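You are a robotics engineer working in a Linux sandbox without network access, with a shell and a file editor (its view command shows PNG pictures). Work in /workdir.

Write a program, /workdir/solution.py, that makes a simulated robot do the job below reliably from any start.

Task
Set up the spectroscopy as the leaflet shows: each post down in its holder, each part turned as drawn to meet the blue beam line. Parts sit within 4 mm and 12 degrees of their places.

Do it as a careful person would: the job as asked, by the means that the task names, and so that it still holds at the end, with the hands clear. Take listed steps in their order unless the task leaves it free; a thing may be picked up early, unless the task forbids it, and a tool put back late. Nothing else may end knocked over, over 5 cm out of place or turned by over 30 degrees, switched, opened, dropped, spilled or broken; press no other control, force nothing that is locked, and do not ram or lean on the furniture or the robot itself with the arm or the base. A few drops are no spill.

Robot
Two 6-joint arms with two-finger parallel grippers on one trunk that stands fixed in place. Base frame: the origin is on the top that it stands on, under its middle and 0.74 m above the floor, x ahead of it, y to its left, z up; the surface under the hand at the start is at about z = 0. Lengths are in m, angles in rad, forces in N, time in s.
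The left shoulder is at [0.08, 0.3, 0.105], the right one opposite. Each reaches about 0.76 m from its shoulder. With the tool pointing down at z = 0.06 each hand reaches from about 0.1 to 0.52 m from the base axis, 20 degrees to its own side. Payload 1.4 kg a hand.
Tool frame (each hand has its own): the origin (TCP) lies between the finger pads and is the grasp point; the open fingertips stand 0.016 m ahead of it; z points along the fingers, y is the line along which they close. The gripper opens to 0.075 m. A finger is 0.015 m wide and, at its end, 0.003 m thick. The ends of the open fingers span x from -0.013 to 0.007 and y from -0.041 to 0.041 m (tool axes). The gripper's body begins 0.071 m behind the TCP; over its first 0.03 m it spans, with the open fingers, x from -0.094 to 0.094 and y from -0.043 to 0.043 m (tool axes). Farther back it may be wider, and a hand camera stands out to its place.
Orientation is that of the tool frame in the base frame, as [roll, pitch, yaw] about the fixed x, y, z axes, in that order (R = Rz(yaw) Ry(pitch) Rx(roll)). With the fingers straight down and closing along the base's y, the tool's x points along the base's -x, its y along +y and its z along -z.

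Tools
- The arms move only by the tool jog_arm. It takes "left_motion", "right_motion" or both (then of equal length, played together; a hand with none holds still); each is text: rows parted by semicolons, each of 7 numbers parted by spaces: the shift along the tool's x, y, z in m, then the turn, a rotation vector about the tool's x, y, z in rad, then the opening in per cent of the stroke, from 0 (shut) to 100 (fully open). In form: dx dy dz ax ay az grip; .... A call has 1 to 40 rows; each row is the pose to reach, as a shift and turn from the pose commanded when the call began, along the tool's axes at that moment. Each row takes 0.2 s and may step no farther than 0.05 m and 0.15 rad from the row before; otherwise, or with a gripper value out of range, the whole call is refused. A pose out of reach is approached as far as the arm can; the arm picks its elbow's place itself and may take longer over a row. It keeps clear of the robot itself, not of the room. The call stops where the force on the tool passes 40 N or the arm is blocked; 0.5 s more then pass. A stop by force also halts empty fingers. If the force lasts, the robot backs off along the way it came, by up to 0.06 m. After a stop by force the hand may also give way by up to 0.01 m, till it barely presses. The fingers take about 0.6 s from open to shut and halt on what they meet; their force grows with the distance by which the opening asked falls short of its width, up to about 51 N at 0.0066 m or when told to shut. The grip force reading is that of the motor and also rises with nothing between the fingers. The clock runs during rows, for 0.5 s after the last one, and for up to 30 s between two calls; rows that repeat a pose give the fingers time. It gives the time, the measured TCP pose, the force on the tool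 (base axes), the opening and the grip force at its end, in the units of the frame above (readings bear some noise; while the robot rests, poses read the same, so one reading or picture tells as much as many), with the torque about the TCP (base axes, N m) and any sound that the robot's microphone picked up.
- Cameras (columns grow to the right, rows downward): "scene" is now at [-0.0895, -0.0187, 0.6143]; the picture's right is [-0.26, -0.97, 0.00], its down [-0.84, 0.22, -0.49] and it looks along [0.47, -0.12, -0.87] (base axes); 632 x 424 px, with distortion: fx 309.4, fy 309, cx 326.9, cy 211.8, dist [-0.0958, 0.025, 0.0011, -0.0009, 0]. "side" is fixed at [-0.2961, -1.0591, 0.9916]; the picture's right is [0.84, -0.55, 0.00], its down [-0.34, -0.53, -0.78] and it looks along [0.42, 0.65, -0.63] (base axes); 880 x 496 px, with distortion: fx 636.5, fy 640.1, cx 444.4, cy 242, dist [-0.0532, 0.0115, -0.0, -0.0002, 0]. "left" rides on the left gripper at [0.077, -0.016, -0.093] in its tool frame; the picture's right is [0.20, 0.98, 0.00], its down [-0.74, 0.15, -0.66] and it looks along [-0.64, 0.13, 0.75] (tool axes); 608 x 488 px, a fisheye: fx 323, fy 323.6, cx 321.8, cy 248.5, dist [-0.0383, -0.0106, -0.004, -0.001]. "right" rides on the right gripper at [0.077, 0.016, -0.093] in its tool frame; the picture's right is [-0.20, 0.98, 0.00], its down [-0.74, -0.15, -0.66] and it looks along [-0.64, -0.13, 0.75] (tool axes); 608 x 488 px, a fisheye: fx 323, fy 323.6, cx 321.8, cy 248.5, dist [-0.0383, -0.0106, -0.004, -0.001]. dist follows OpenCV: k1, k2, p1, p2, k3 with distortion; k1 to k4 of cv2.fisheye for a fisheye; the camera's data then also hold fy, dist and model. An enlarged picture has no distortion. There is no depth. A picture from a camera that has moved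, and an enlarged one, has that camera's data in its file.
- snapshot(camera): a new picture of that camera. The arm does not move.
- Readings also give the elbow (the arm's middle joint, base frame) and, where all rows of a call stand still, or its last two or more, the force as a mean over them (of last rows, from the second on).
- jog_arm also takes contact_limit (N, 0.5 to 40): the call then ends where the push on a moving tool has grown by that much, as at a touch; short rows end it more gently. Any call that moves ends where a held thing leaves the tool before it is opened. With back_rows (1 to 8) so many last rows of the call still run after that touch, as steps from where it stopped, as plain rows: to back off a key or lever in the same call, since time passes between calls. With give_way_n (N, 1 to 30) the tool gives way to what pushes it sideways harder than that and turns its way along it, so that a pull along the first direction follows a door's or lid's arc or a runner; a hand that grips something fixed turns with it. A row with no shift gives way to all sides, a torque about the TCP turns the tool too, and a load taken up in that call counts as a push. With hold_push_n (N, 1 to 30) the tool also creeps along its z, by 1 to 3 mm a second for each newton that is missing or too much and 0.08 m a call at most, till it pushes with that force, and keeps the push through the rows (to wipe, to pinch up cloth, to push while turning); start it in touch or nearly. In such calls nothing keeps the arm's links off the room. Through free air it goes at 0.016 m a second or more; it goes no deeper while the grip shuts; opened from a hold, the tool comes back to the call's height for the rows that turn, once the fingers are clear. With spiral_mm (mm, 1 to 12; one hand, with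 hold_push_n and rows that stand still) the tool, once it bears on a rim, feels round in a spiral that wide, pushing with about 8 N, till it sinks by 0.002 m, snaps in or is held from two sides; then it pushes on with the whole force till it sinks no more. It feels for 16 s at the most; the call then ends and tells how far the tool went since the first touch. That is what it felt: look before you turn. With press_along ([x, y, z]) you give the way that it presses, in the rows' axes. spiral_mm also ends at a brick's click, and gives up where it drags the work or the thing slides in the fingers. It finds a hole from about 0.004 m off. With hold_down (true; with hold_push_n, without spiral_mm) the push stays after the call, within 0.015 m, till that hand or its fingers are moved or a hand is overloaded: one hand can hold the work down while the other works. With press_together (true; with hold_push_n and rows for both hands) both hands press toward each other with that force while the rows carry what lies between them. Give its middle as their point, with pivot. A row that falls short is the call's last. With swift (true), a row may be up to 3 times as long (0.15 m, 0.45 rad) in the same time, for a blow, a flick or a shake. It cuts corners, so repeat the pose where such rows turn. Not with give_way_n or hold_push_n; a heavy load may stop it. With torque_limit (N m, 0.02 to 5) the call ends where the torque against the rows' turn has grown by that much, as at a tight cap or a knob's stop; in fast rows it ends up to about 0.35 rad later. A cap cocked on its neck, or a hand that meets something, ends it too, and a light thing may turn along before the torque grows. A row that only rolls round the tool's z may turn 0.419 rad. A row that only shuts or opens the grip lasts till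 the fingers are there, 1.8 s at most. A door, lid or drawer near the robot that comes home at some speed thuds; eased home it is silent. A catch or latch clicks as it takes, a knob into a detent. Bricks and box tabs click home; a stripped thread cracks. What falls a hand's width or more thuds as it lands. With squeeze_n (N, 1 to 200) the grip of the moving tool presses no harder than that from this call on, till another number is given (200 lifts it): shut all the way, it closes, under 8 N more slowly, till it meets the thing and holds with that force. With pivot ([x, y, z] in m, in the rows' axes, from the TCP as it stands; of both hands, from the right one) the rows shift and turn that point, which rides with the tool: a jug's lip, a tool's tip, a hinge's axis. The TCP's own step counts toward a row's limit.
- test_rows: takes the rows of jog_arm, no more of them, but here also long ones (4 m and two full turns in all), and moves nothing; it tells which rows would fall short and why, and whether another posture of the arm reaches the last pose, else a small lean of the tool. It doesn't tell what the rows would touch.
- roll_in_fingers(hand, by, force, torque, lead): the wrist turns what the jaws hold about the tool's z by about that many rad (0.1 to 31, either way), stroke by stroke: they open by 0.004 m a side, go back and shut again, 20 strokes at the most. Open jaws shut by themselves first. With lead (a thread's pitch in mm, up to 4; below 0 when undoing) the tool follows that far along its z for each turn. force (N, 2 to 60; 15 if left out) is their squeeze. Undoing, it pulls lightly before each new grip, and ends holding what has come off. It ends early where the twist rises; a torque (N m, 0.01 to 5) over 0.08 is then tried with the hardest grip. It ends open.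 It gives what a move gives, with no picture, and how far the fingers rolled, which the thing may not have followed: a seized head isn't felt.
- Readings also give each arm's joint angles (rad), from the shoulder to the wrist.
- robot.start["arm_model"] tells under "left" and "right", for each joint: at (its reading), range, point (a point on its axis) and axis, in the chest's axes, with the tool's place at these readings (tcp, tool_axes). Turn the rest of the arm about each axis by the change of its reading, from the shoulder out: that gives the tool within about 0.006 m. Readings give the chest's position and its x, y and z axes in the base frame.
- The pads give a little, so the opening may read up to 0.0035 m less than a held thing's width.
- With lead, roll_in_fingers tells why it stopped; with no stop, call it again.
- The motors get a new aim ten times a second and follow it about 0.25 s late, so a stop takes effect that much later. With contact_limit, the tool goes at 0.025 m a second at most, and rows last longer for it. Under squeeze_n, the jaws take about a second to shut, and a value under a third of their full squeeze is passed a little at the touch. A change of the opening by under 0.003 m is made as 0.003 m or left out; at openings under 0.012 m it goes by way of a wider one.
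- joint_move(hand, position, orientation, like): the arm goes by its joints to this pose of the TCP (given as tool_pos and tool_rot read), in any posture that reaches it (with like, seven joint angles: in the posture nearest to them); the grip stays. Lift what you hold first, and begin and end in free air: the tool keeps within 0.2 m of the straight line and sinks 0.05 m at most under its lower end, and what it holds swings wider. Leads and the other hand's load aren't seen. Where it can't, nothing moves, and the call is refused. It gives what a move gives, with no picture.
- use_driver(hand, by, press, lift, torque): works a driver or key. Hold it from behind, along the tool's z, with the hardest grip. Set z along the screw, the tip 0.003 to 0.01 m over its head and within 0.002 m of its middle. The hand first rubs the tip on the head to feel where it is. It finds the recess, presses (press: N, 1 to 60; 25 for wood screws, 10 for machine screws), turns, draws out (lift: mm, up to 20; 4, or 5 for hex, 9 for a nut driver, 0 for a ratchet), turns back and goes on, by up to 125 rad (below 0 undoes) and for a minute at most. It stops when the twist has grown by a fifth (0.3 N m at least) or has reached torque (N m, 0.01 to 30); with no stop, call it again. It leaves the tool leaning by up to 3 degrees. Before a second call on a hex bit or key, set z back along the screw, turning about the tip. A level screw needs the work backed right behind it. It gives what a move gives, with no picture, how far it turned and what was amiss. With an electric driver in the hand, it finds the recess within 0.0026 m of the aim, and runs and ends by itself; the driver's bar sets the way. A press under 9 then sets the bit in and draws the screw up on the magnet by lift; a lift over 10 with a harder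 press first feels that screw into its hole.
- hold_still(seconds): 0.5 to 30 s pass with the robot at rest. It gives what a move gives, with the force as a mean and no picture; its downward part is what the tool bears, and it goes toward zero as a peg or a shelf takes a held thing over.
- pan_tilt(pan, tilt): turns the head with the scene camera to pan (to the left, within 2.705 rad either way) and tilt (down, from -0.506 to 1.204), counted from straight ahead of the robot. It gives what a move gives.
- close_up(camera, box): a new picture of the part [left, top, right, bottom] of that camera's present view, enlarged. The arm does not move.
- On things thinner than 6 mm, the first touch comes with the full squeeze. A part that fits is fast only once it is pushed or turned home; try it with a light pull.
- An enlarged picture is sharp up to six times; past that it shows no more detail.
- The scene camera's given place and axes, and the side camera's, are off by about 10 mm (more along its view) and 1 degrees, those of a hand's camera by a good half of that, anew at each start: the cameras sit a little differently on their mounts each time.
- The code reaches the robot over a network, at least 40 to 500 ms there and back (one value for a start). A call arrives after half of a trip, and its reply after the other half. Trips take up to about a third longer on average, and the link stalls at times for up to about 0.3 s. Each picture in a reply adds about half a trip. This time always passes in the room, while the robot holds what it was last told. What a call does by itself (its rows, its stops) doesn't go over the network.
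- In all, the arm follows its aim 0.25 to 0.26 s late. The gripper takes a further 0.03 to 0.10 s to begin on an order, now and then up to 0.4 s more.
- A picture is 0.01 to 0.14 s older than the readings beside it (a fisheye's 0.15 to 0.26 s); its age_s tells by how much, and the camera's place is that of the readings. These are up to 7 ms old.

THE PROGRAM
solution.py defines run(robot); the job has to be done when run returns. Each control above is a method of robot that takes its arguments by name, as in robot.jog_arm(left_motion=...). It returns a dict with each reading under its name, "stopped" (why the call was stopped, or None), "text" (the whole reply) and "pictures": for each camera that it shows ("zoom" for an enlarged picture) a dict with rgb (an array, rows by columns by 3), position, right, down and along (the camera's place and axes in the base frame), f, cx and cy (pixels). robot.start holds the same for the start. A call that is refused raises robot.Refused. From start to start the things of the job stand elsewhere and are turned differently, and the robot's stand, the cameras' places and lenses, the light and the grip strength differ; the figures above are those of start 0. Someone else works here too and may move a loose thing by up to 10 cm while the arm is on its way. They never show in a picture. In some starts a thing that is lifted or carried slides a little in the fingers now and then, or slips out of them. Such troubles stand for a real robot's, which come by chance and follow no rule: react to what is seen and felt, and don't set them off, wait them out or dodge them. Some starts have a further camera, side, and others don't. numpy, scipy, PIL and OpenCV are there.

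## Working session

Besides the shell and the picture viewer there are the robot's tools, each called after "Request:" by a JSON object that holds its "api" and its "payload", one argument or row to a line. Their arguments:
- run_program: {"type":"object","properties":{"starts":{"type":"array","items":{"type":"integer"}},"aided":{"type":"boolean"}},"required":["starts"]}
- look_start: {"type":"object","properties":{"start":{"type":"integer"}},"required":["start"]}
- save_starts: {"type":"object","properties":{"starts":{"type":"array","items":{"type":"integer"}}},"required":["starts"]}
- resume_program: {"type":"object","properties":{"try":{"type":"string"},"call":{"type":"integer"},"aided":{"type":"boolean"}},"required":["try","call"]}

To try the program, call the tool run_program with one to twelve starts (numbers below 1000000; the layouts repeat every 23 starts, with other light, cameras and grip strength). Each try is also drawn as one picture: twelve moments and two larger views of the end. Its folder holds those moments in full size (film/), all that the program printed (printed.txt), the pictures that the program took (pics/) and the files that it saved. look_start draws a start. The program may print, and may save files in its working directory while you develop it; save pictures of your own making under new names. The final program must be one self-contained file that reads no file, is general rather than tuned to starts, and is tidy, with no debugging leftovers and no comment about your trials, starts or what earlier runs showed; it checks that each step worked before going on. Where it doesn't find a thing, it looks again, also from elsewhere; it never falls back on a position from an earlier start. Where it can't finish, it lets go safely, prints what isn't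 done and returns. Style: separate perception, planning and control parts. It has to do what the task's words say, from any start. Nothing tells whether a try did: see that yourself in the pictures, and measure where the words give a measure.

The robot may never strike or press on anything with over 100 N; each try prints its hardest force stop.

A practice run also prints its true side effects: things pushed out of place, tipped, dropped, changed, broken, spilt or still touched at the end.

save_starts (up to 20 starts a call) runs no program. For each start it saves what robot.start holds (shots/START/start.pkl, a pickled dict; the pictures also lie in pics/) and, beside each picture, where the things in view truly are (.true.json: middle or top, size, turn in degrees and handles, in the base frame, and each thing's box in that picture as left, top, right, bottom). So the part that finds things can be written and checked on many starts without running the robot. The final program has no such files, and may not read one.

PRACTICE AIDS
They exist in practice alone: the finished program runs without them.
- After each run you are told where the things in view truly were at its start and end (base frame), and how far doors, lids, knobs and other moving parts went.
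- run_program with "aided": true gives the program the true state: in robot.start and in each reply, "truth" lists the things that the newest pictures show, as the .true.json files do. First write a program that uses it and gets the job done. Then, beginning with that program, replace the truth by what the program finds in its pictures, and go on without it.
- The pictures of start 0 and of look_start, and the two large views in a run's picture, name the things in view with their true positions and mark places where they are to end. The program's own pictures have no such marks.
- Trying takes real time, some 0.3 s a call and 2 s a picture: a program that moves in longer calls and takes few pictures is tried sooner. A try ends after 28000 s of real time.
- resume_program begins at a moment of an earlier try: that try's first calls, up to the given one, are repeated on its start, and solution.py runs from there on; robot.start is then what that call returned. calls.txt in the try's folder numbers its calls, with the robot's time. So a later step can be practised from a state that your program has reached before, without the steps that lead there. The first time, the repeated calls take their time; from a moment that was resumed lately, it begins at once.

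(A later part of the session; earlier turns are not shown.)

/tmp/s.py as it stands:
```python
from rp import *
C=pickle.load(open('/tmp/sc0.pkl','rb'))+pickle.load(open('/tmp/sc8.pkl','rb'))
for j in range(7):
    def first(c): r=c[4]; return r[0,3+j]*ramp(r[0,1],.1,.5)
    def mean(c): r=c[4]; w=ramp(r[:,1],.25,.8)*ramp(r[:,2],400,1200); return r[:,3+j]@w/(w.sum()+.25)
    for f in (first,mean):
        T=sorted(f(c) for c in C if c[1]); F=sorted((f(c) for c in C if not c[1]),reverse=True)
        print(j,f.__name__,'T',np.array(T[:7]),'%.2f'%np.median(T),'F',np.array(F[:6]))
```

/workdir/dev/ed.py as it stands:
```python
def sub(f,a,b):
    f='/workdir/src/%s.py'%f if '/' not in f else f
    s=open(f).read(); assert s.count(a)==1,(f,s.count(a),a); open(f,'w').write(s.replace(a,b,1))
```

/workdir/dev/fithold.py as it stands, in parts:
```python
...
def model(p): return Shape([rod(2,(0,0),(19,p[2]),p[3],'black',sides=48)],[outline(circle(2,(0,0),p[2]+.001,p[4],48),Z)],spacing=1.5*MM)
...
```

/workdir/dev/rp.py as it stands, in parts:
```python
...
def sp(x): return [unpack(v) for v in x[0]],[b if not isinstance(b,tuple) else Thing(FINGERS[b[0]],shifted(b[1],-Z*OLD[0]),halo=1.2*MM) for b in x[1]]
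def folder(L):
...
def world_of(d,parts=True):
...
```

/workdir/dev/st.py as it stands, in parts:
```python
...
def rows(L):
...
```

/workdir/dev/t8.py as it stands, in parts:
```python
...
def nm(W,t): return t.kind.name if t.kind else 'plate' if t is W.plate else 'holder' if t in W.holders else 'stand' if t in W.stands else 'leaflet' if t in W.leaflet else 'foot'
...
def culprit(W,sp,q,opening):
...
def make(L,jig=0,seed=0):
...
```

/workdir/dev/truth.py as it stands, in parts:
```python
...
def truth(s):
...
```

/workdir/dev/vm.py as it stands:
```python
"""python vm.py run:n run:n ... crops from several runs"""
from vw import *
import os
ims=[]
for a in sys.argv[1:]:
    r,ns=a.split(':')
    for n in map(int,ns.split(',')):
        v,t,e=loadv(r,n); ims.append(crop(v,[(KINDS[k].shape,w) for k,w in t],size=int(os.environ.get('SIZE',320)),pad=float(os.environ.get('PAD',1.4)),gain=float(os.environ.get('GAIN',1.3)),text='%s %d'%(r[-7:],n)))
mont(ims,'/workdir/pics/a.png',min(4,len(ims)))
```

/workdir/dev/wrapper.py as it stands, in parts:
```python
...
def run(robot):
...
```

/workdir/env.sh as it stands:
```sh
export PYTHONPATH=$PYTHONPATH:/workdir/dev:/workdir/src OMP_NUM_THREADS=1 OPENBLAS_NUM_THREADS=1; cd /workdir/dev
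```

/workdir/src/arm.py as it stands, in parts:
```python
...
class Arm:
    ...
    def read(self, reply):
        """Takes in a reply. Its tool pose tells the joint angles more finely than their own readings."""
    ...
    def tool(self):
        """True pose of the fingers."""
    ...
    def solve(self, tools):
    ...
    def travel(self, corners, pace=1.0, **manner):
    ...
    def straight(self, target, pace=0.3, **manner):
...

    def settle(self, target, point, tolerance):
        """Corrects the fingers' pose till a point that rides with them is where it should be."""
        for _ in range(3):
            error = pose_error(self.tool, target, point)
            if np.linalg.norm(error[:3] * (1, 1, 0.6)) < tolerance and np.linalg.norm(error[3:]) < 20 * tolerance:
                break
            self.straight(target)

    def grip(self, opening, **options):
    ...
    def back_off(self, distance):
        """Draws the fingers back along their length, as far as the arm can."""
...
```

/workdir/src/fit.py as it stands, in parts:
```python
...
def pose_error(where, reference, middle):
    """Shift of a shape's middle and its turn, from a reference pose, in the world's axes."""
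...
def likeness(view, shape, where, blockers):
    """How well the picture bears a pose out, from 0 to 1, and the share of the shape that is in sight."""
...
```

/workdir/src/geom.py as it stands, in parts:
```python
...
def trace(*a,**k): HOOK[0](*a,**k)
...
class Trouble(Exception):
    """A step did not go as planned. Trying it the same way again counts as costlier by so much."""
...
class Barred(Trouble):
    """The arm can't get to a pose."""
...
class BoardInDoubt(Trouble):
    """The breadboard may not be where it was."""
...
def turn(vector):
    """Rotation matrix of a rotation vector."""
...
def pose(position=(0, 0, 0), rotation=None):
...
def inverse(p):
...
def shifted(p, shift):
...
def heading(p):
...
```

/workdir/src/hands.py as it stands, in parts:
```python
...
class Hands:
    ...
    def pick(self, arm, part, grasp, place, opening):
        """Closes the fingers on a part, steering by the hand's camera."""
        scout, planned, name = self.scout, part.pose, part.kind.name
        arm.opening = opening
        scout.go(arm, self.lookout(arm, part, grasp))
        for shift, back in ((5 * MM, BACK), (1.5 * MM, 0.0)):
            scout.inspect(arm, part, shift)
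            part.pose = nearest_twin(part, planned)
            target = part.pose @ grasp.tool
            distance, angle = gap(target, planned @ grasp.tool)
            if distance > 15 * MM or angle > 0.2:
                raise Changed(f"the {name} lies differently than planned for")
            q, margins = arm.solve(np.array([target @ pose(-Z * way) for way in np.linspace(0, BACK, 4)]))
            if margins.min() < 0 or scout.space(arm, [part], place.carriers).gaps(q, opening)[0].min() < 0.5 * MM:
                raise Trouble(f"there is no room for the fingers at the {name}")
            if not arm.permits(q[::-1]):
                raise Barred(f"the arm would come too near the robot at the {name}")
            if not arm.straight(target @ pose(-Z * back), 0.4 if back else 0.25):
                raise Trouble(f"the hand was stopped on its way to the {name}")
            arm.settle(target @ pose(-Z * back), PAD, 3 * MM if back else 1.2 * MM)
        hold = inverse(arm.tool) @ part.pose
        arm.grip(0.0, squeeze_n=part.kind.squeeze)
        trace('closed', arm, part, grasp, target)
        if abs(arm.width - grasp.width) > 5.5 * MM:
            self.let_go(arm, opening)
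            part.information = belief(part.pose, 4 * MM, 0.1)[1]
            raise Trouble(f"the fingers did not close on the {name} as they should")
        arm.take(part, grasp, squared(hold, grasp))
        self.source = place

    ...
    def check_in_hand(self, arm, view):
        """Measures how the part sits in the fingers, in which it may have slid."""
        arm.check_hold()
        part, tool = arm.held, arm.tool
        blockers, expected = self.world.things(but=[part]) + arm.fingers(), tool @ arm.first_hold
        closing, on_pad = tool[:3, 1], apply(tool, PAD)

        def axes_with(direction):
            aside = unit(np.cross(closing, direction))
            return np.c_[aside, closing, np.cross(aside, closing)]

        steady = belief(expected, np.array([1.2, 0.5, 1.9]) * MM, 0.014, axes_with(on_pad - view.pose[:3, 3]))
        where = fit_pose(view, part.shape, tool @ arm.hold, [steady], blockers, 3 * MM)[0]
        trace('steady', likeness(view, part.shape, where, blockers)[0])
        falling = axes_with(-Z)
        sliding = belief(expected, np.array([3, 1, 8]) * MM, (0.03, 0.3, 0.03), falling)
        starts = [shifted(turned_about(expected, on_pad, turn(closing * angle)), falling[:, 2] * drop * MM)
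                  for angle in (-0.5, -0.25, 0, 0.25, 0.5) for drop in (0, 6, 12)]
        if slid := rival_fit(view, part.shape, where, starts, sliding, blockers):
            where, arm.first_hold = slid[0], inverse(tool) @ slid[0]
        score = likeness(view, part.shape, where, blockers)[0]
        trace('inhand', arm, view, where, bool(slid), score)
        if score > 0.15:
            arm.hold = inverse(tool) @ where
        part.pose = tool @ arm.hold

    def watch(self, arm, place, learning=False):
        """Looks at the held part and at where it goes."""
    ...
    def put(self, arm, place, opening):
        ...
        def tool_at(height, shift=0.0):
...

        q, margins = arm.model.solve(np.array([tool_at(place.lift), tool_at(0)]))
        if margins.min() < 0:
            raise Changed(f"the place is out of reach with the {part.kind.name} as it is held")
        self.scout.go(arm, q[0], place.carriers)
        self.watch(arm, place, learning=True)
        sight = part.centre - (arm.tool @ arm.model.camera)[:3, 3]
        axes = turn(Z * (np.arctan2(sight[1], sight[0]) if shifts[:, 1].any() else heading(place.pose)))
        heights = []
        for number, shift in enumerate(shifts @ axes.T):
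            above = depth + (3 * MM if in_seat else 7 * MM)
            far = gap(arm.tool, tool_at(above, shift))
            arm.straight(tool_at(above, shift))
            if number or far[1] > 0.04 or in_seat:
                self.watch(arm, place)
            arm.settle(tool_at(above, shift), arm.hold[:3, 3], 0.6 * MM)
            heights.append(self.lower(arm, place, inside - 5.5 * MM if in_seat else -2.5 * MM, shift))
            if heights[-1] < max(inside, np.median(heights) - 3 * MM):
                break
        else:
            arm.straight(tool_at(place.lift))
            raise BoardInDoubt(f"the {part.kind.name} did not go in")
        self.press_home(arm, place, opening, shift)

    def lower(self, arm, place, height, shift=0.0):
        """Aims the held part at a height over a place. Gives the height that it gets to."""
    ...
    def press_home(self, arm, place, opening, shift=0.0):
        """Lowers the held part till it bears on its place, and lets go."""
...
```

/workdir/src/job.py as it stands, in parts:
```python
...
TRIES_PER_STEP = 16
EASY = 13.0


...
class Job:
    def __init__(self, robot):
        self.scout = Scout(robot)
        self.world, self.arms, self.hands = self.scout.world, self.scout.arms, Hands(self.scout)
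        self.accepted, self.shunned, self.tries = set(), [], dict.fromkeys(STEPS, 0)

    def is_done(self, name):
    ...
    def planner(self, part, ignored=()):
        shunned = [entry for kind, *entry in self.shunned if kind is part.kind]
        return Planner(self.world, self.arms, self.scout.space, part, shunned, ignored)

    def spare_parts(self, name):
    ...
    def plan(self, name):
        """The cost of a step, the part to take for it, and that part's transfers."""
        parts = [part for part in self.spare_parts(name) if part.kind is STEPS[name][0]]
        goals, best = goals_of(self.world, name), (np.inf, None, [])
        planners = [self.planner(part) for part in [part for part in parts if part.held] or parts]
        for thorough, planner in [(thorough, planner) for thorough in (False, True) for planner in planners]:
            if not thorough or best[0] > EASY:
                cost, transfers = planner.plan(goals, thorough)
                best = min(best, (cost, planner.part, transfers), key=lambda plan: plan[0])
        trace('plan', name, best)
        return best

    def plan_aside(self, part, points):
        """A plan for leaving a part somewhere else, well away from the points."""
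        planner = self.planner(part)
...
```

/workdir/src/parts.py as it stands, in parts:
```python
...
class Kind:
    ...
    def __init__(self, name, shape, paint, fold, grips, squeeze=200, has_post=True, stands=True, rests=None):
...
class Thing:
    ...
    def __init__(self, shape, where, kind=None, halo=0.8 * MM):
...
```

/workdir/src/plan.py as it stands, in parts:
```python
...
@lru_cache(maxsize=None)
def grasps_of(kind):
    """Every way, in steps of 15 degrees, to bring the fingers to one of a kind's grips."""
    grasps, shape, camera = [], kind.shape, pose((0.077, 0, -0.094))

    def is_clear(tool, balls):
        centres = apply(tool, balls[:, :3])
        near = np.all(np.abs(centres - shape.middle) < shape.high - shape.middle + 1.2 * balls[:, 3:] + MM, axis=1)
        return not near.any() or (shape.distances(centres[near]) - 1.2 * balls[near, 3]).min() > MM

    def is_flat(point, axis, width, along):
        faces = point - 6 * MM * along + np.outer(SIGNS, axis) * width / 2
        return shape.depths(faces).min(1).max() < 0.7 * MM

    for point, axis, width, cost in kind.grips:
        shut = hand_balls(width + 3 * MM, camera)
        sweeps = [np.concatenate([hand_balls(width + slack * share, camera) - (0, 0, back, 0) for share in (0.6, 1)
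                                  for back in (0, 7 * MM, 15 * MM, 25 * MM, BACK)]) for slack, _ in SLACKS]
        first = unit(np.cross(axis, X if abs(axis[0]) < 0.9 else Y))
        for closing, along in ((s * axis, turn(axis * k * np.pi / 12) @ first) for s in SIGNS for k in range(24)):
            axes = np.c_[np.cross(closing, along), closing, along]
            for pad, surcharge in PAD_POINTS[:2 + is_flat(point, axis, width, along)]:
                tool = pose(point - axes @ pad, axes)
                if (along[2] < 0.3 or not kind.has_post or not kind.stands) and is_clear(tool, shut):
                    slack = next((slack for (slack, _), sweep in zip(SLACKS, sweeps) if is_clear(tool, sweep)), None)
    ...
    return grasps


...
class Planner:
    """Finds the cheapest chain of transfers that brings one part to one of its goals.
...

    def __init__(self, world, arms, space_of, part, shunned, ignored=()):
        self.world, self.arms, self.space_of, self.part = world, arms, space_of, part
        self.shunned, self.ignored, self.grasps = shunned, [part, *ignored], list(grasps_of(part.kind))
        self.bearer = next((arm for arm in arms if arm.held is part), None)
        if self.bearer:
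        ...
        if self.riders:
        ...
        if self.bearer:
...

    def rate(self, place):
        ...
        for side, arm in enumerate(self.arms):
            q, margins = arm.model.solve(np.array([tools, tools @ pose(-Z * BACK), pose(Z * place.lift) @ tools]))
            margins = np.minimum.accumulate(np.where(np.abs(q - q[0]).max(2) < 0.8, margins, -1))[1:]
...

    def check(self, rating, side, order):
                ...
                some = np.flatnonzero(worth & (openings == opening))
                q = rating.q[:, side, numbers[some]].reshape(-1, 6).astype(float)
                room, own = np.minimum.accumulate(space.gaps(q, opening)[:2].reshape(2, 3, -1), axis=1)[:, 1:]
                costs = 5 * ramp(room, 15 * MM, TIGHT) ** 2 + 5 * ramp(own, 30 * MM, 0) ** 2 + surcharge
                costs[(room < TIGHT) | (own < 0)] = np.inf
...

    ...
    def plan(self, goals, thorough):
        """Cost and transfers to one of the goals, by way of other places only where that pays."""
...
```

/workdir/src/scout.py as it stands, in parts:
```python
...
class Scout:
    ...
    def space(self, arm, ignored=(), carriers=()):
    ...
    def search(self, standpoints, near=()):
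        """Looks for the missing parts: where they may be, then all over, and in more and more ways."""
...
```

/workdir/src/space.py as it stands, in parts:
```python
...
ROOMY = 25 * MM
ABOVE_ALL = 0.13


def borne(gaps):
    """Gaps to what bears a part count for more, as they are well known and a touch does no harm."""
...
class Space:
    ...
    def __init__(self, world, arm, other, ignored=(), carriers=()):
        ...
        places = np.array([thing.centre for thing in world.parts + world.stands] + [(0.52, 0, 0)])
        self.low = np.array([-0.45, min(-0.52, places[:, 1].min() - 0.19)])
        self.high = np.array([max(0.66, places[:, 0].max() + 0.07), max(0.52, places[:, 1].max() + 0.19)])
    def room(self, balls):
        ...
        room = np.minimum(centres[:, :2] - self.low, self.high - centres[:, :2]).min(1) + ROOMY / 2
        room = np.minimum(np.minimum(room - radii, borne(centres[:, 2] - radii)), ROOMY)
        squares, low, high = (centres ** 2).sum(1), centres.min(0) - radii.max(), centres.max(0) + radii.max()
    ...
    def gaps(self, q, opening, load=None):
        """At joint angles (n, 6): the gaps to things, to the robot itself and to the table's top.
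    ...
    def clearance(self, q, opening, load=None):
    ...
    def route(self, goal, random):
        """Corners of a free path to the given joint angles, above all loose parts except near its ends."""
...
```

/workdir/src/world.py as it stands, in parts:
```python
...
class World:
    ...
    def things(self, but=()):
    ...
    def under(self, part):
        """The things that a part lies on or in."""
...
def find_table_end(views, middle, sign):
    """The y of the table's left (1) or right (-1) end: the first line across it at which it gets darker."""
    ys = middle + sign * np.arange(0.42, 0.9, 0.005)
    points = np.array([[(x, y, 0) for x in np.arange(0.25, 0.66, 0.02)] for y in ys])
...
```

```bash
cd /workdir; . ./env.sh; cat > /tmp/e2.py <<'E'
from ed import sub
sub('world','np.arange(0.42, 0.9, 0.005)','np.arange(0.45, 0.7, 0.005)')
# --- space: beyond the table's ends
sub('space','''        self.low = np.array(''','''        self.ends = np.array(world.ends) + (-0.02, 0.02)
        self.low = np.array(''')
sub('space','''        room = np.minimum(np.minimum(room - radii''','''        beside = np.minimum(centres[:, 1] - self.ends[0], self.ends[1] - centres[:, 1])
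        room = np.minimum(room, np.maximum(beside, centres[:, 2] - NEIGHBOUR_HEIGHT))
        room = np.minimum(np.minimum(room - radii''')
sub('space','''ABOVE_ALL = 0.13
''','''ABOVE_ALL = 0.13
# So high may the furniture beyond the table's ends be.
NEIGHBOUR_HEIGHT = 0.125
''')
# --- planner
sub('plan','q, margins = arm.model.solve(np.array([tools, tools @ pose(-Z * BACK)','q, margins = arm.solve(np.array([tools, tools @ pose(-Z * BACK)')
sub('plan','''                q = rating.q[:, side, numbers[some]].reshape(-1, 6).astype(float)
                room, own = np.minimum.accumulate(space.gaps(q, opening)[:2].reshape(2, 3, -1), axis=1)[:, 1:]
''','''                taken, backed, lifted = rating.q[:, side, numbers[some]].astype(float)
                q = np.r_[np.linspace(taken, backed, 4), [lifted]].reshape(-1, 6)
                room, own = np.minimum.accumulate(space.gaps(q, opening)[:2].reshape(2, 5, -1), axis=1)[:, -2:]
''')
# --- arm
sub('arm','''    def settle(self, target, point, tolerance):
        """Corrects the fingers' pose till a point that rides with them is where it should be."""
        for _ in range(3):
            error = pose_error(self.tool, target, point)
            if np.linalg.norm(error[:3] * (1, 1, 0.6)) < tolerance and np.linalg.norm(error[3:]) < 20 * tolerance:
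                break
            self.straight(target)
''','''    def reach(self, target, point, tolerance, pace=0.3):
        """Takes the fingers to a pose and corrects it, till a point that rides with them is where it should be.

        Where corrections don't help, something is in the way: they are taken back, and False is given."""
        corrections, misses = np.zeros(6), []
        for _ in range(4):
            if not self.straight(target, pace, touching=True):
                return False
            error = pose_error(self.tool, target, point)
            misses.append(error[:3])
            if np.linalg.norm(misses[0]) > 14 * MM or np.linalg.norm(np.sum(misses[1:], axis=0)) > 6 * MM:
                self.aim = self.aim + corrections
                return False
            corrections, self.aim = corrections + self.aim - self.q, self.q
            if np.linalg.norm(error[:3] * (1, 1, 0.6)) < tolerance and np.linalg.norm(error[3:]) < 20 * tolerance:
                break
        return True
''')
# --- hands
sub('hands','''            if not arm.straight(target @ pose(-Z * back), 0.4 if back else 0.25):
                raise Trouble(f"the hand was stopped on its way to the {name}")
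            arm.settle(target @ pose(-Z * back), PAD, 3 * MM if back else 1.2 * MM)
''','''            if back:
                arm.travel(scout.space(arm).route(q[-1], scout.random), 0.5)
            if not arm.reach(target @ pose(-Z * back), PAD, 3 * MM if back else 1.2 * MM, 0.25):
                arm.back_off(BACK / 2)
                raise Barred(f"the hand was held up on its way to the {name}")
''')
sub('hands','''        trace('steady', likeness(view, part.shape, where, blockers)[0])
        falling = axes_with(-Z)
''','''        score, falling = likeness(view, part.shape, where, blockers)[0], axes_with(-Z)
        trace('steady', score)
''')
sub('hands','''            where, arm.first_hold = slid[0], inverse(tool) @ slid[0]
        score = likeness(view, part.shape, where, blockers)[0]
        trace('inhand', arm, view, where, bool(slid), score)
''','''            rival_score = likeness(view, part.shape, slid[0], blockers)[0]
            sunk = pose_error(where, slid[0], part.shape.middle)[2] > 2 * MM
            if rival_score > score + (0.04 if sunk else 0.1):
                where, score, arm.first_hold = slid[0], rival_score, inverse(tool) @ slid[0]
        trace('inhand', arm, view, where, bool(slid) and where is slid[0], score)
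''')
sub('hands','''        heights = []
        for number, shift in enumerate(shifts @ axes.T):
            above = depth + (3 * MM if in_seat else 7 * MM)
            far = gap(arm.tool, tool_at(above, shift))
            arm.straight(tool_at(above, shift))
            if number or far[1] > 0.04 or in_seat:
                self.watch(arm, place)
            arm.settle(tool_at(above, shift), arm.hold[:3, 3], 0.6 * MM)
            heights.append(self.lower(arm, place, inside - 5.5 * MM if in_seat else -2.5 * MM, shift))
            if heights[-1] < max(inside, np.median(heights) - 3 * MM):
                break
        else:
            arm.straight(tool_at(place.lift))
            raise BoardInDoubt(f"the {part.kind.name} did not go in")
        self.press_home(arm, place, opening, shift)
''','''        above, touches = depth + (3 * MM if in_seat else 7 * MM), []
        for shift in shifts @ axes.T:
            arm.reach(tool_at(above, shift), arm.hold[:3, 3], 5 * MM)
            self.watch(arm, place)
            if arm.reach(tool_at(above, shift), arm.hold[:3, 3], 0.6 * MM):
                self.lower(arm, place, inside - 5.5 * MM if in_seat else -2.5 * MM, shift)
            height = (arm.tool @ arm.hold - place.pose)[2, 3]
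            touches.append((height, arm.tool[2, 3]))
            dropped = not part.kind.has_post and np.all(touches[-1] < np.median(touches, axis=0) - 3 * MM)
            if height < inside or dropped:
                return self.press_home(arm, place, opening, shift)
            if height > depth + 14 * MM:
                break
            above = max(depth, height - MM) + 3 * MM
        arm.straight(tool_at(place.lift))
        raise BoardInDoubt(f"the {part.kind.name} did not go in")
''')
E
python /tmp/e2.py; grep -n "settle" ../src/*.py; cat > x7.py <<'E'
# natural errors of past short moves, to check the limits of Arm.reach
import re,glob,numpy as np
first,later=[],[]
for f in sorted(glob.glob('/workdir/runs/02[34]_*/log.txt')):
    L=open(f).read().split('\n'); run=[]
    for l in L:
        m=re.search(r'mv \w (\d+) d (\S+) err \[([^\]]*)\]',l)
        if m: run.append((int(m[1]),float(m[2]),np.array(m[3].split(),float)))
        else:
            if ' closed' in l:
                r=[x for x in run if x[0]>2]
                if r: first.append(np.linalg.norm(r[0][2])); later.append(np.linalg.norm(np.sum([x[2] for x in r[1:]],axis=0)))
            if 'permits' not in l: run=[]
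print(len(first),np.percentile(first,[50,90,99,100]),np.percentile(later,[50,90,99,100]))
print(sorted(np.round(first,1))[-8:],sorted(np.round(later,1))[-8:])
E
python x7.py
```

```text
../src/scout.py:260:        blockers, settled = self.hand_standpoint(arm, view)[1], self.on_board()
../src/scout.py:261:        if part in settled:
../src/scout.py:263:        near = [thing for thing in world.parts + world.stands if thing is part or thing not in settled
../src/scout.py:266:                             0.7 * MM if view.on_dots and thing in settled else shift) for thing in near}
../src/scout.py:277:            if thing not in settled and (score < 0.33 if thing is part else score < 0.1 and in_sight > 0.7):
../src/world.py:145:def settle_guess(world, view, kind, where, blockers):
../src/world.py:204:    for score, part in sorted((settle_guess(world, view, kind, where, things + blockers) for view, where in guesses),
289 [1.23693169 2.58976206 4.80056783 6.04152299] [0.         2.14566443 4.87394585 8.06225775]
[np.float64(4.1), np.float64(4.2), np.float64(4.6), np.float64(4.8), np.float64(4.8), np.float64(5.1), np.float64(5.3), np.float64(6.0)] [np.float64(3.8), np.float64(3.8), np.float64(4.1), np.float64(4.1), np.float64(4.8), np.float64(5.2), np.float64(6.3), np.float64(8.1)]
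```

```bash
cd /workdir; . ./env.sh; cat > /tmp/e3.py <<'E'
from ed import sub
sub('arm','''        Where corrections don't help, something is in the way: they are taken back, and False is given."""
        corrections, misses = np.zeros(6), []
        for _ in range(4):
            if not self.straight(target, pace, touching=True):
                return False
''','''        Corrections that don't help are taken back, as something is in the way. Tells whether it came near."""
        corrections, misses = np.zeros(6), []
        for _ in range(4):
            if not self.straight(target, pace, touching=True):
                return False
''')
sub('arm','''                self.aim = self.aim + corrections
                return False
''','''                self.aim = self.aim + corrections
                break
''')
sub('arm','''20 * tolerance:
                break
        return True
''','''20 * tolerance:
                break
        return np.linalg.norm(misses[-1]) < max(4 * MM, 2 * tolerance)
''')
E
python /tmp/e3.py; (PL= python t8.py $(seq 0 11) > /tmp/a.txt 2>&1 &  python t8.py $(seq 12 22) > /tmp/b.txt 2>&1; wait); cat /tmp/a.txt /tmp/b.txt
```

```text
L 0 seed 0 transfers 16 9s  mirr crad cube mirr* mirr mirr* mirr* mirr dete* dete cube cell iris wave coll jack
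L 1 seed 0 transfers 17 12s  mirr* mirr crad cube mirr* mirr dete cube* cube cell mirr* mirr* mirr iris wave coll jack
L 2 seed 0 transfers 15 5s  mirr crad cube mirr* mirr dete cube cell mirr* mirr* mirr iris wave coll jack
L 3 seed 0 transfers 17 5s  mirr* mirr crad cube mirr* mirr* mirr mirr* mirr* mirr dete cube cell iris wave coll jack
L 4 seed 0 transfers 16 4s  mirr crad cube mirr* mirr mirr* mirr dete* dete cube cell iris wave coll jack* jack
L 5 seed 0 transfers 16 5s  mirr* mirr crad cube mirr* mirr mirr* mirr* mirr dete cube cell iris wave coll jack
L 6 seed 0 transfers 18 6s  cube* mirr crad* crad cube* cube mirr* mirr mirr* mirr~ mirr dete cube cell iris wave coll jack
L 7 seed 0 transfers 17 6s  mirr* mirr crad* crad cube mirr* mirr mirr* mirr dete cube cell iris wave coll jack* jack
L 8 seed 0 transfers 14 3s  mirr crad cube mirr mirr* mirr* mirr dete cube cell iris wave coll jack
L 9 seed 0 transfers 18 6s  cube* mirr* mirr crad* crad cube mirr* mirr mirr* mirr* mirr dete cube cell iris wave coll jack
L 10 seed 0 transfers 18 11s  mirr* mirr crad cube mirr* mirr* mirr mirr* mirr* mirr dete cube cell iris wave coll* coll jack
L 11 seed 0 transfers 12 9s UNDONE ['cradle', 'cell', 'jacket'] mirr cube mirr* mirr mirr* mirr dete cube iris wave coll* coll
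L 12 seed 0 transfers 17 10s  mirr* mirr crad cube mirr* mirr* mirr dete cube cell mirr* mirr* mirr iris wave coll jack
L 13 seed 0 transfers 17 4s  mirr* mirr crad cube mirr* mirr* mirr mirr* mirr* mirr dete cube cell iris wave coll jack
L 14 seed 0 transfers 18 10s  mirr* mirr* mirr crad cube mirr* mirr* mirr mirr* mirr* mirr dete cube cell iris wave coll jack
L 15 seed 0 transfers 18 8s  mirr* mirr crad cube mirr* mirr* mirr mirr* mirr* mirr dete cube* cube cell iris wave coll jack
L 16 seed 0 transfers 18 5s  mirr* mirr crad cube mirr* mirr mirr* mirr dete* dete cube cell iris* iris wave coll jack* jack
L 17 seed 0 transfers 19 8s  mirr* mirr crad cube mirr* mirr mirr* mirr* mirr dete cube cell iris wave* wave coll* coll* coll jack
L 18 seed 0 transfers 19 6s  mirr crad* crad cube mirr* mirr* mirr dete* dete cube cell mirr* mirr* mirr iris wave coll jack* jack
L 19 seed 0 transfers 17 8s  mirr crad cube mirr* mirr dete cube cell mirr* mirr* mirr* mirr iris wave coll jack* jack
L 20 seed 0 transfers 15 7s UNDONE ['cube table', 'cube'] mirr* mirr crad mirr* mirr mirr* mirr dete cell iris* iris wave coll* coll jack
L 21 seed 0 transfers 16 5s  mirr crad cube mirr* mirr* mirr mirr* mirr* mirr dete cube cell iris wave coll jack
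L 22 seed 0 transfers 17 7s  mirr* mirr crad cube mirr* mirr dete* dete cube cell mirr* mirr* mirr iris wave coll jack
```

```bash
cd /workdir; . ./env.sh; WHY=1 python t8.py 11 20; python -c "
from rp import *
for L in (11,20):
    d=folder(L); arms,W=world_of(d); print(d); print([(p.kind.name,np.round(p.centre*1e3).tolist(),round(np.degrees(heading(p.pose)))) for p in W.parts if p.kind.name in('cradle','cube table')], W.leaflet[0].pose[:2,3], np.degrees(heading(W.leaflet[0].pose)), [(o['name'],o['centre'],o.get('turn')) for o in truth(L) if 'cradle' in o['name'] or 'table' in o['name'] or 'leaf' in o['name']])
"; ls -d ../runs/*_start{11,34,57,80,20,43,66,89} 2>/dev/null
```

```text
L 11 seed 0 transfers 12 12s UNDONE ['cradle', 'cell', 'jacket'] mirr cube mirr* mirr mirr* mirr dete cube iris wave coll* coll
    cradle [536.82 -10.1   35.78] -90.0 [ 0.   -0.45 -0.89]
       right 12 [-0.11  0.93 -0.35] m [0.35 0.28 0.35] c [-41. -11. -12.] bounds/table -41
       right 12 [-0.11  0.93 -0.35] m [0.33 0.28 0.33] c [-45. -41. -29.] bounds/table -45
       left 12 [-0.1  -0.93 -0.34] m [0.36 0.34 0.36] c [-45. -26. -28.] bounds/table -45
     goal
       right 36 [ 0.26 -0.01 -0.97] m [0.36 0.21 0.19] c [20. 25. 25.] 
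L 20 seed 0 transfers 15 8s UNDONE ['cube table', 'cube'] mirr* mirr crad mirr* mirr mirr* mirr dete cell iris* iris wave coll* coll jack
    cube table [651.99 394.88  35.02] 71.0 [-0.  0.  1.]
       left 32 [ 0.82 -0.28 -0.5 ] m [0.91 0.86 0.87] c [ 8. 10. 12.] stand 8 leaflet 10
       left 32 [ 0.82 -0.28 -0.5 ] m [0.92 0.86 0.86] c [ 9.  6. 10.] stand 6 leaflet 9
       left 32 [ 0.82 -0.28 -0.5 ] m [0.91 0.85 0.87] c [ 6. 12. 14.] stand 6 leaflet 10
     goal
       right 32 [ 0.32  0.38 -0.87] m [0.75 0.71 0.66] c [21. 20. 25.] 
/workdir/runs/023_start80
[('cube table', [399.0, 351.0, 35.0], 76), ('cradle', [537.0, -10.0, 36.0], -90)] [ 0.53 -0.07] -0.7026610404999151 [('cell cradle', [0.168, 0.238, 0.036], None), ('cube table', [0.397, 0.347, 0.035], None)]
/workdir/runs/024_start89
[('cube table', [652.0, 395.0, 35.0], 71), ('cradle', [199.0, 476.0, 35.0], 105)] [0.53 0.14] -2.745765604993004 [('cell cradle', [0.192, 0.482, 0.036], None), ('cube table', [0.644, 0.41, 0.035], None)]
../runs/006_start11
../runs/008_start11
../runs/011_start20
../runs/018_start57
../runs/020_start11
../runs/021_start20
../runs/023_start80
../runs/024_start89
```

```bash
cd /workdir; . ./env.sh; cat > x1.py <<'E'
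from t8 import *
J=make(20); W=J.world; p=[p for p in W.parts if p.kind.name=='cube table'][0]
print([(nm(W,t),np.round(t.centre*1e3).tolist(),round(np.degrees(heading(t.pose)))) for t in W.things() if np.linalg.norm(t.centre-p.centre)<0.3 and t not in W.holders])
print('under',[nm(W,t) for t in W.under(p)])
a=J.arms[0]; sp=J.scout.space(a,[p],W.under(p)); rows=[]
for g in grasps_of(p.kind):
    T=p.pose@g.tool; q,m=a.model.solve(np.array([T@pose(-Z*b) for b in np.linspace(0,BACK,4)]+[shifted(T,Z*.03)]))
    if m.min()>0 and T[2,2]<0.1:
        c=sp.clearance(q,g.width+.008); rows.append((c.min(),g,T,m,c,q))
for _,g,T,m,c,q in sorted(rows,key=lambda r:-r[0])[:14]: print(int(g.width*1e3),'cost',g.cost,'z',T[:3,2].round(2),'x',T[:3,0].round(2),'m %.2f'%m.min(),(c*1e3).round(),culprit(W,sp,q,g.width+.008))
print(len(rows))
E
python x1.py; grep -n "cube table" ../runs/021_start20/log.txt | head -12 | cut -c1-170
```

```text
[('stand', [383.0, 425.0, 13.0], 89), ('leaflet', [598.0, 140.0, 133.0], -3), ('mirror', [477.0, 467.0, 53.0], -177), ('cube table', [652.0, 395.0, 35.0], 71)]
under []
32 cost 3.0 z [ 0.67 -0.23 -0.71] x [-0.67  0.22 -0.71] m 0.33 [ 2. -1.  0.  4.  2.] mirror -1 leaflet 2
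32 cost 0.9 z [ 0.67 -0.23 -0.71] x [-0.67  0.22 -0.71] m 0.33 [ 1.  0. -2.  2.  1.] mirror -2 leaflet 1
32 cost 0.0 z [ 0.67 -0.23 -0.71] x [-0.67  0.22 -0.71] m 0.33 [ 1.  2. -4.  0.  1.] mirror -4 leaflet 1
32 cost 3.0 z [ 0.82 -0.28 -0.5 ] x [-0.48  0.16 -0.86] m 0.85 [ -7. -11.  -9. -12.   5.] mirror -12 stand -0 leaflet 10
32 cost 0.9 z [ 0.82 -0.28 -0.5 ] x [-0.48  0.16 -0.86] m 0.86 [ -5. -11. -10. -12.   7.] mirror -12 stand -2 leaflet 10
32 cost 0.0 z [ 0.82 -0.28 -0.5 ] x [-0.48  0.16 -0.86] m 0.86 [ -2. -12. -13. -11.   9.] mirror -13 stand -0 leaflet 9
32 cost 3.0 z [ 0.92 -0.31 -0.26] x [-0.25  0.08 -0.97] m 0.80 [-47. -37. -27. -19.   2.] bounds/table -47
32 cost 3.0 z [ 0.31  0.92 -0.26] x [-0.09 -0.25 -0.97] m 0.22 [-47. -38. -36. -33. -40.] bounds/table -47
32 cost 0.9 z [ 0.92 -0.31 -0.26] x [-0.25  0.08 -0.97] m 0.81 [-52. -42. -32. -22.   5.] bounds/table -52
32 cost 0.9 z [ 0.31  0.92 -0.26] x [-0.09 -0.25 -0.97] m 0.22 [-52. -42. -37. -33. -39.] bounds/table -52
32 cost 0.0 z [ 0.92 -0.31 -0.26] x [-0.25  0.08 -0.97] m 0.81 [-60. -50. -40. -30.   8.] bounds/table -60
32 cost 0.0 z [ 0.31  0.92 -0.26] x [-0.09 -0.25 -0.97] m 0.23 [-60. -50. -40. -35. -38.] bounds/table -60
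32 cost 3.0 z [ 0.95 -0.32 -0.  ] x [-0. -0. -1.] m 0.41 [-141. -141. -141. -141.  -51.] bounds/table -141
32 cost 3.0 z [ 0.32  0.95 -0.  ] x [-0. -0. -1.] m 0.02 [-142. -142. -142. -141.  -52.] bounds/table -142
18
9:[  44   10]   cand cube table 0 0.61 0.47 w0.8 [644.3 413.2  34.9]
70:[ 154  155]      cube table [644.3 413.2  34.9] [-0. -0.  1.] -17
```

```bash
cd /workdir; . ./env.sh; cat > /tmp/e4.py <<'E'
from ed import sub
sub('plan','''def grasps_of(kind):
    """Every way, in steps of 15 degrees, to bring the fingers to one of a kind's grips."""''','''def grasps_of(kind, count=24):
    """Every way to bring the fingers to one of a kind's grips, from so many directions round each."""''')
sub('plan','''((s * axis, turn(axis * k * np.pi / 12) @ first) for s in SIGNS for k in range(24)):''','''((s * axis, turn(axis * 2 * np.pi * k / count) @ first) for s in SIGNS for k in range(count)):''')
sub('plan','''    def __init__(self, world, arms, space_of, part, shunned, ignored=()):
        self.world, self.arms, self.space_of, self.part = world, arms, space_of, part
        self.shunned, self.ignored, self.grasps = shunned, [part, *ignored], list(grasps_of(part.kind))
''','''    def __init__(self, world, arms, space_of, part, grasps, shunned, ignored=()):
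        self.world, self.arms, self.space_of, self.part = world, arms, space_of, part
        self.grasps, self.shunned, self.ignored = list(grasps), shunned, [part, *ignored]
''')
sub('job','''        self.accepted, self.shunned, self.tries = set(), [], dict.fromkeys(STEPS, 0)
''','''        self.accepted, self.awkward, self.shunned, self.tries = set(), set(), [], dict.fromkeys(STEPS, 0)
''')
sub('job','''        return Planner(self.world, self.arms, self.scout.space, part, shunned, ignored)
''','''        grasps = grasps_of(part.kind, 72 if part.kind in self.awkward else 24)
        return Planner(self.world, self.arms, self.scout.space, part, grasps, shunned, ignored)
''')
sub('job','''        trace('plan', name, best)
''','''        trace('plan', name, best)
        if best[0] > HARD and parts and STEPS[name][0] not in self.awkward:
            self.awkward.add(STEPS[name][0])
            return self.plan(name)
''')
sub('job','''EASY = 13.0
''','''EASY, HARD = 13.0, 26.0
''')
sub('job','''        """The cost of a step, the part to take for it, and that part's transfers."""''','''        """The cost of a step, the part to take for it, and that part's transfers.

        A kind of part that proves awkward is given a finer choice of grasps from then on."""''')
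sub('plan','def grasps_of(kind, count=24):','def grasps_of(kind, count):')
E
python /tmp/e4.py; sed -i 's/grasps_of(p.kind)/grasps_of(p.kind,24)/g' t8.py x1.py; (SHOW=14 python t8.py 20 $(seq 0 10) > /tmp/a.txt 2>&1 &  SHOW=14 python t8.py $(seq 12 19) 21 22 > /tmp/b.txt 2>&1; wait); cat /tmp/a.txt /tmp/b.txt | cut -c1-60; python -c "
from t8 import *
import resource
for n in ('mirror','cradle','cell'):
    t=time.time(); print(n,len(grasps_of(KINDS[n],24)),time.time()-t,len(grasps_of(KINDS[n],72)),time.time()-t)"
```

```text
L 20 seed 0 transfers 18 7s  mirr* mirr crad cube* cube mirr
L 0 seed 0 transfers 16 6s  mirr crad cube mirr* mirr mirr* 
L 1 seed 0 transfers 17 12s  mirr* mirr crad cube mirr* mirr
L 2 seed 0 transfers 15 5s  mirr crad cube mirr* mirr dete c
L 3 seed 0 transfers 17 5s  mirr* mirr crad cube mirr* mirr*
L 4 seed 0 transfers 16 4s  mirr crad cube mirr* mirr mirr* 
L 5 seed 0 transfers 16 5s  mirr* mirr crad cube mirr* mirr 
L 6 seed 0 transfers 18 6s  cube* mirr crad* crad cube* cube
L 7 seed 0 transfers 17 6s  mirr* mirr crad* crad cube mirr*
L 8 seed 0 transfers 14 3s  mirr crad cube mirr mirr* mirr* 
L 9 seed 0 transfers 18 6s  cube* mirr* mirr crad* crad cube
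L 10 seed 0 transfers 18 11s  mirr* mirr crad cube mirr* mir
L 12 seed 0 transfers 17 10s  mirr* mirr crad cube mirr* mir
L 13 seed 0 transfers 17 4s  mirr* mirr crad cube mirr* mirr
L 14 seed 0 transfers 18 9s  mirr* mirr* mirr crad cube mirr
L 15 seed 0 transfers 18 8s  mirr* mirr crad cube mirr* mirr
L 16 seed 0 transfers 18 5s  mirr* mirr crad cube mirr* mirr
L 17 seed 0 transfers 19 8s  mirr* mirr crad cube mirr* mirr
L 18 seed 0 transfers 19 6s  mirr crad* crad cube mirr* mirr
L 19 seed 0 transfers 16 12s  mirr crad cube mirr* mirr dete
L 21 seed 0 transfers 16 5s  mirr crad cube mirr* mirr* mirr
L 22 seed 0 transfers 17 7s  mirr* mirr crad cube mirr* mirr
mirror 897 0.674281120300293 2687 2.6231346130371094
cradle 822 0.5989525318145752 2250 2.1707346439361572
cell 1380 0.44126415252685547 4364 1.6981709003448486
```

```bash
cd /workdir; grep -n -v "   mv\|  dots\|  cand\|  holders\|  registered" runs/024_start87/log.txt | awk '/PLAN jacket/{f=1} f' | cut -c1-170 | head -60
```

```text
930:[1543 1629] PLAN jacket 19.6 R w35/51/51 lean 30/30 table, L w53/69/69 lean 15/14 goal
931:[1544 1629] PLAN jacket 19.6 R w35/51/51 lean 30/30 table, L w53/69/69 lean 15/14 goal
935:[1553 1647]   update jacket 0.15 sight 0.99 [ 2.  -3.1 -0.1] [-0.3  0.  -0.1] at [ 139.  -232.8   16.1] v143_jacket
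936:[1553 1647] PRINT the jacket is not where it was
940:[1573 1657] world 3 1 []
941:[1573 1657]      cube table [443.6 212.   60.6] [0. 0. 1.] -24
942:[1573 1657]      detector [374.6 212.4  77.4] [ 0. -0.  1.] -90
943:[1573 1657]      collimator [300.6 374.1  71.8] [ 0. -0.  1.] -179
944:[1573 1657]      iris [300.1 217.   75.8] [0. 0. 1.] -178
945:[1573 1657]      waveplate [300.1 292.7  73.9] [ 0. -0.  1.] 180
946:[1573 1657]      cradle [444.1 296.   61.3] [0. 0. 1.] 90
947:[1573 1657]      mirror [281.1 131.4  74.3] [0. 0. 1.] -45
948:[1573 1657]      mirror [444.2 384.8  74.6] [-0. -0.  1.] 180
949:[1573 1657]      mirror [461.3 131.4  74.8] [0. 0. 1.] 45
950:[1573 1657]      cell [444.4 296.4 103.4] [ 0. -0.  1.] 90
951:[1573 1657]      cube [442.4 212.5 101.6] [-0. -0.  1.] -115
952:[1573 1657]      jacket [ 139.6 -229.6   15.9] [-0.  0.  1.] 147
953:[1573 1657] PLAN jacket inf 
958:[1591 1695]   review jacket 0.34 w2.2 [-0.7 -2.6  0.2] [-0.4  1.1  0.3]
959:[1591 1695] PLAN jacket inf 
960:[1592 1695] PLAN jacket inf 
961:[1598 1695] PLAN jacket inf 
966:[1620 1728]   review jacket 0.40 w2.8 [ 0.2 -0.2  0. ] [ 1.   0.7 -0.5]
1024:[1749 1922] world 3 1 [('jacket', 1)]
1025:[1749 1922]      cube table [443.6 212.   60.6] [0. 0. 1.] -24
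1026:[1749 1922]      detector [374.6 212.4  77.4] [ 0. -0.  1.] -90
1027:[1749 1922]      collimator [300.6 374.1  71.8] [ 0. -0.  1.] -179
1028:[1749 1922]      iris [300.1 217.   75.8] [0. 0. 1.] -178
1029:[1749 1922]      waveplate [300.1 292.7  73.9] [ 0. -0.  1.] 180
1030:[1749 1922]      cradle [444.1 296.   61.3] [0. 0. 1.] 90
1031:[1749 1922]      mirror [281.1 131.4  74.3] [0. 0. 1.] -45
1032:[1749 1922]      mirror [444.2 384.8  74.6] [-0. -0.  1.] 180
1033:[1749 1922]      mirror [461.3 131.4  74.8] [0. 0. 1.] 45
1034:[1749 1922]      cell [444.4 296.4 103.4] [ 0. -0.  1.] 90
1035:[1749 1922]      cube [442.4 212.5 101.6] [-0. -0.  1.] -115
1036:[1749 1922]      jacket [ 139.1 -232.4   16.1] [0. 0. 1.] 147
1037:[1749 1922] PLAN jacket inf 
1038:[1755 1922] PLAN jacket inf 
1049:[1788 1973]   review cube table 0.45 w0.9 [ 0.1  0.  -0.4] [-0.1 -0.  -0.6]
1050:[1788 1973]   review detector 0.49 w3.6 [-0.3 -0.1  1. ] [ 0.1 -0.3 -0.2]
1051:[1788 1973]   review collimator 0.36 w0.7 [-0.4 -0.   0.3] [-0.1 -0.2 -0.7]
1052:[1788 1973]   review iris 0.46 w4.0 [-0.4 -0.3  0.3] [ 0.1 -0.4 -1.9]
1053:[1789 1973]   review waveplate 0.45 w2.8 [-0.5  0.4 -0.1] [ 0.2 -0.1 -0.2]
1054:[1789 1973]   review cradle 0.28 w1.1 [0. 0. 0.] [0. 0. 0.]
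1055:[1789 1973]   review mirror 0.40 w3.1 [-0.1  0.6  0.3] [-0.3  0.8 -7.6]
1056:[1789 1973]   review mirror 0.36 w1.9 [0.1 0.2 0.1] [-0.1 -0.1  0.4]
1057:[1789 1973]   review mirror 0.37 w1.7 [ 0.1 -0.4 -0.2] [-0.1 -0.2 -0.7]
1058:[1789 1973]   review cell 0.28 w2.5 [-0.7  0.1  0.6] [0.3 0.2 0.7]
1059:[1789 1973]   review cube 0.19 w3.0 [0. 0. 0.] [0. 0. 0.]
1060:[1789 1973] PLAN cube table 6.0 L~ w32/48/48 lean 14/15 goal
1063:[1794 1981]   update cube table 0.55 sight 0.55 [0.  0.2 0. ] [-0.1 -0.   0.2] at [443.7 212.2  60.2] v144_cubetable
1066:[1797 1984]   update cube table 0.57 sight 0.56 [-0.   0.2 -0.1] [-0.2  0.1 -0. ] at [443.7 212.4  60.1] v145_cubetable
1070:[1801 1992]  closed cube table width 31.2 of 32.0 [-0.1 -0.6 -0.5] [ 0.1  0.  -0.2]
1073:[1814 2000]  down to -2.5 [ 1.5 -0.9 -0.4] [-0.3 -0.   0.2] F [ 3.  -1.1  2.3]
1078:[1820 2006]   update cube table 0.57 sight 0.53 [ 0.2 -0.2 -0.7] [ 0.  -0.1  0.5] at [443.9 212.   60. ] v146_cubetable
1079:[1820 2006] PLAN cube 10.1 L w20/36/36 lean 15/15 table, L w20/36/36 lean 15/15 goal
1082:[1823 2010]   update cube 0.28 sight 0.83 [ 0.1 -1.3 -0.9] [ 0.3 -1.3  1.4] at [443.2 211.9 101.3] v147_cube
1085:[1826 2014]   update cube 0.26 sight 0.75 [ 0.1  0.  -0.1] [ 0.2 -0.4  0.3] at [443.2 211.9 101.2] v148_cube
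1090:[1831 2024]  closed cube width 19.5 of 20.0 [ 0.3  0.4 -1.1] [-0.  -0.   0.1]
1093:[1836 2027]   inhand 0.33 0.33 [-0.1 -0.1  0.6] [-0.1  0.1 -0.2] v149_held
```

```bash
cd /workdir; . ./env.sh; python vm.py 024_start87:143,147,148,149; (JIG=9 SEED="1 2 3 4" python t8.py $(seq 0 10) > /tmp/a.txt 2>&1 &  JIG=9 SEED="1 2 3 4" python t8.py $(seq 12 22) > /tmp/b.txt 2>&1; wait); cat /tmp/a.txt /tmp/b.txt | grep -v "^L.*s  " | cut -c1-160; cat /tmp/a.txt /tmp/b.txt | grep -c "^L"
```

```text
L 0 seed 1 transfers 15 118s UNDONE ['iris'] mirr crad cube mirr* mirr mirr* mirr* mirr dete* dete cube cell wave coll jack
L 17 seed 2 transfers 17 66s UNDONE ['collimator'] mirr* mirr* mirr crad cube mirr* mirr mirr* mirr* mirr dete cube cell iris wave* wave jack
88
```

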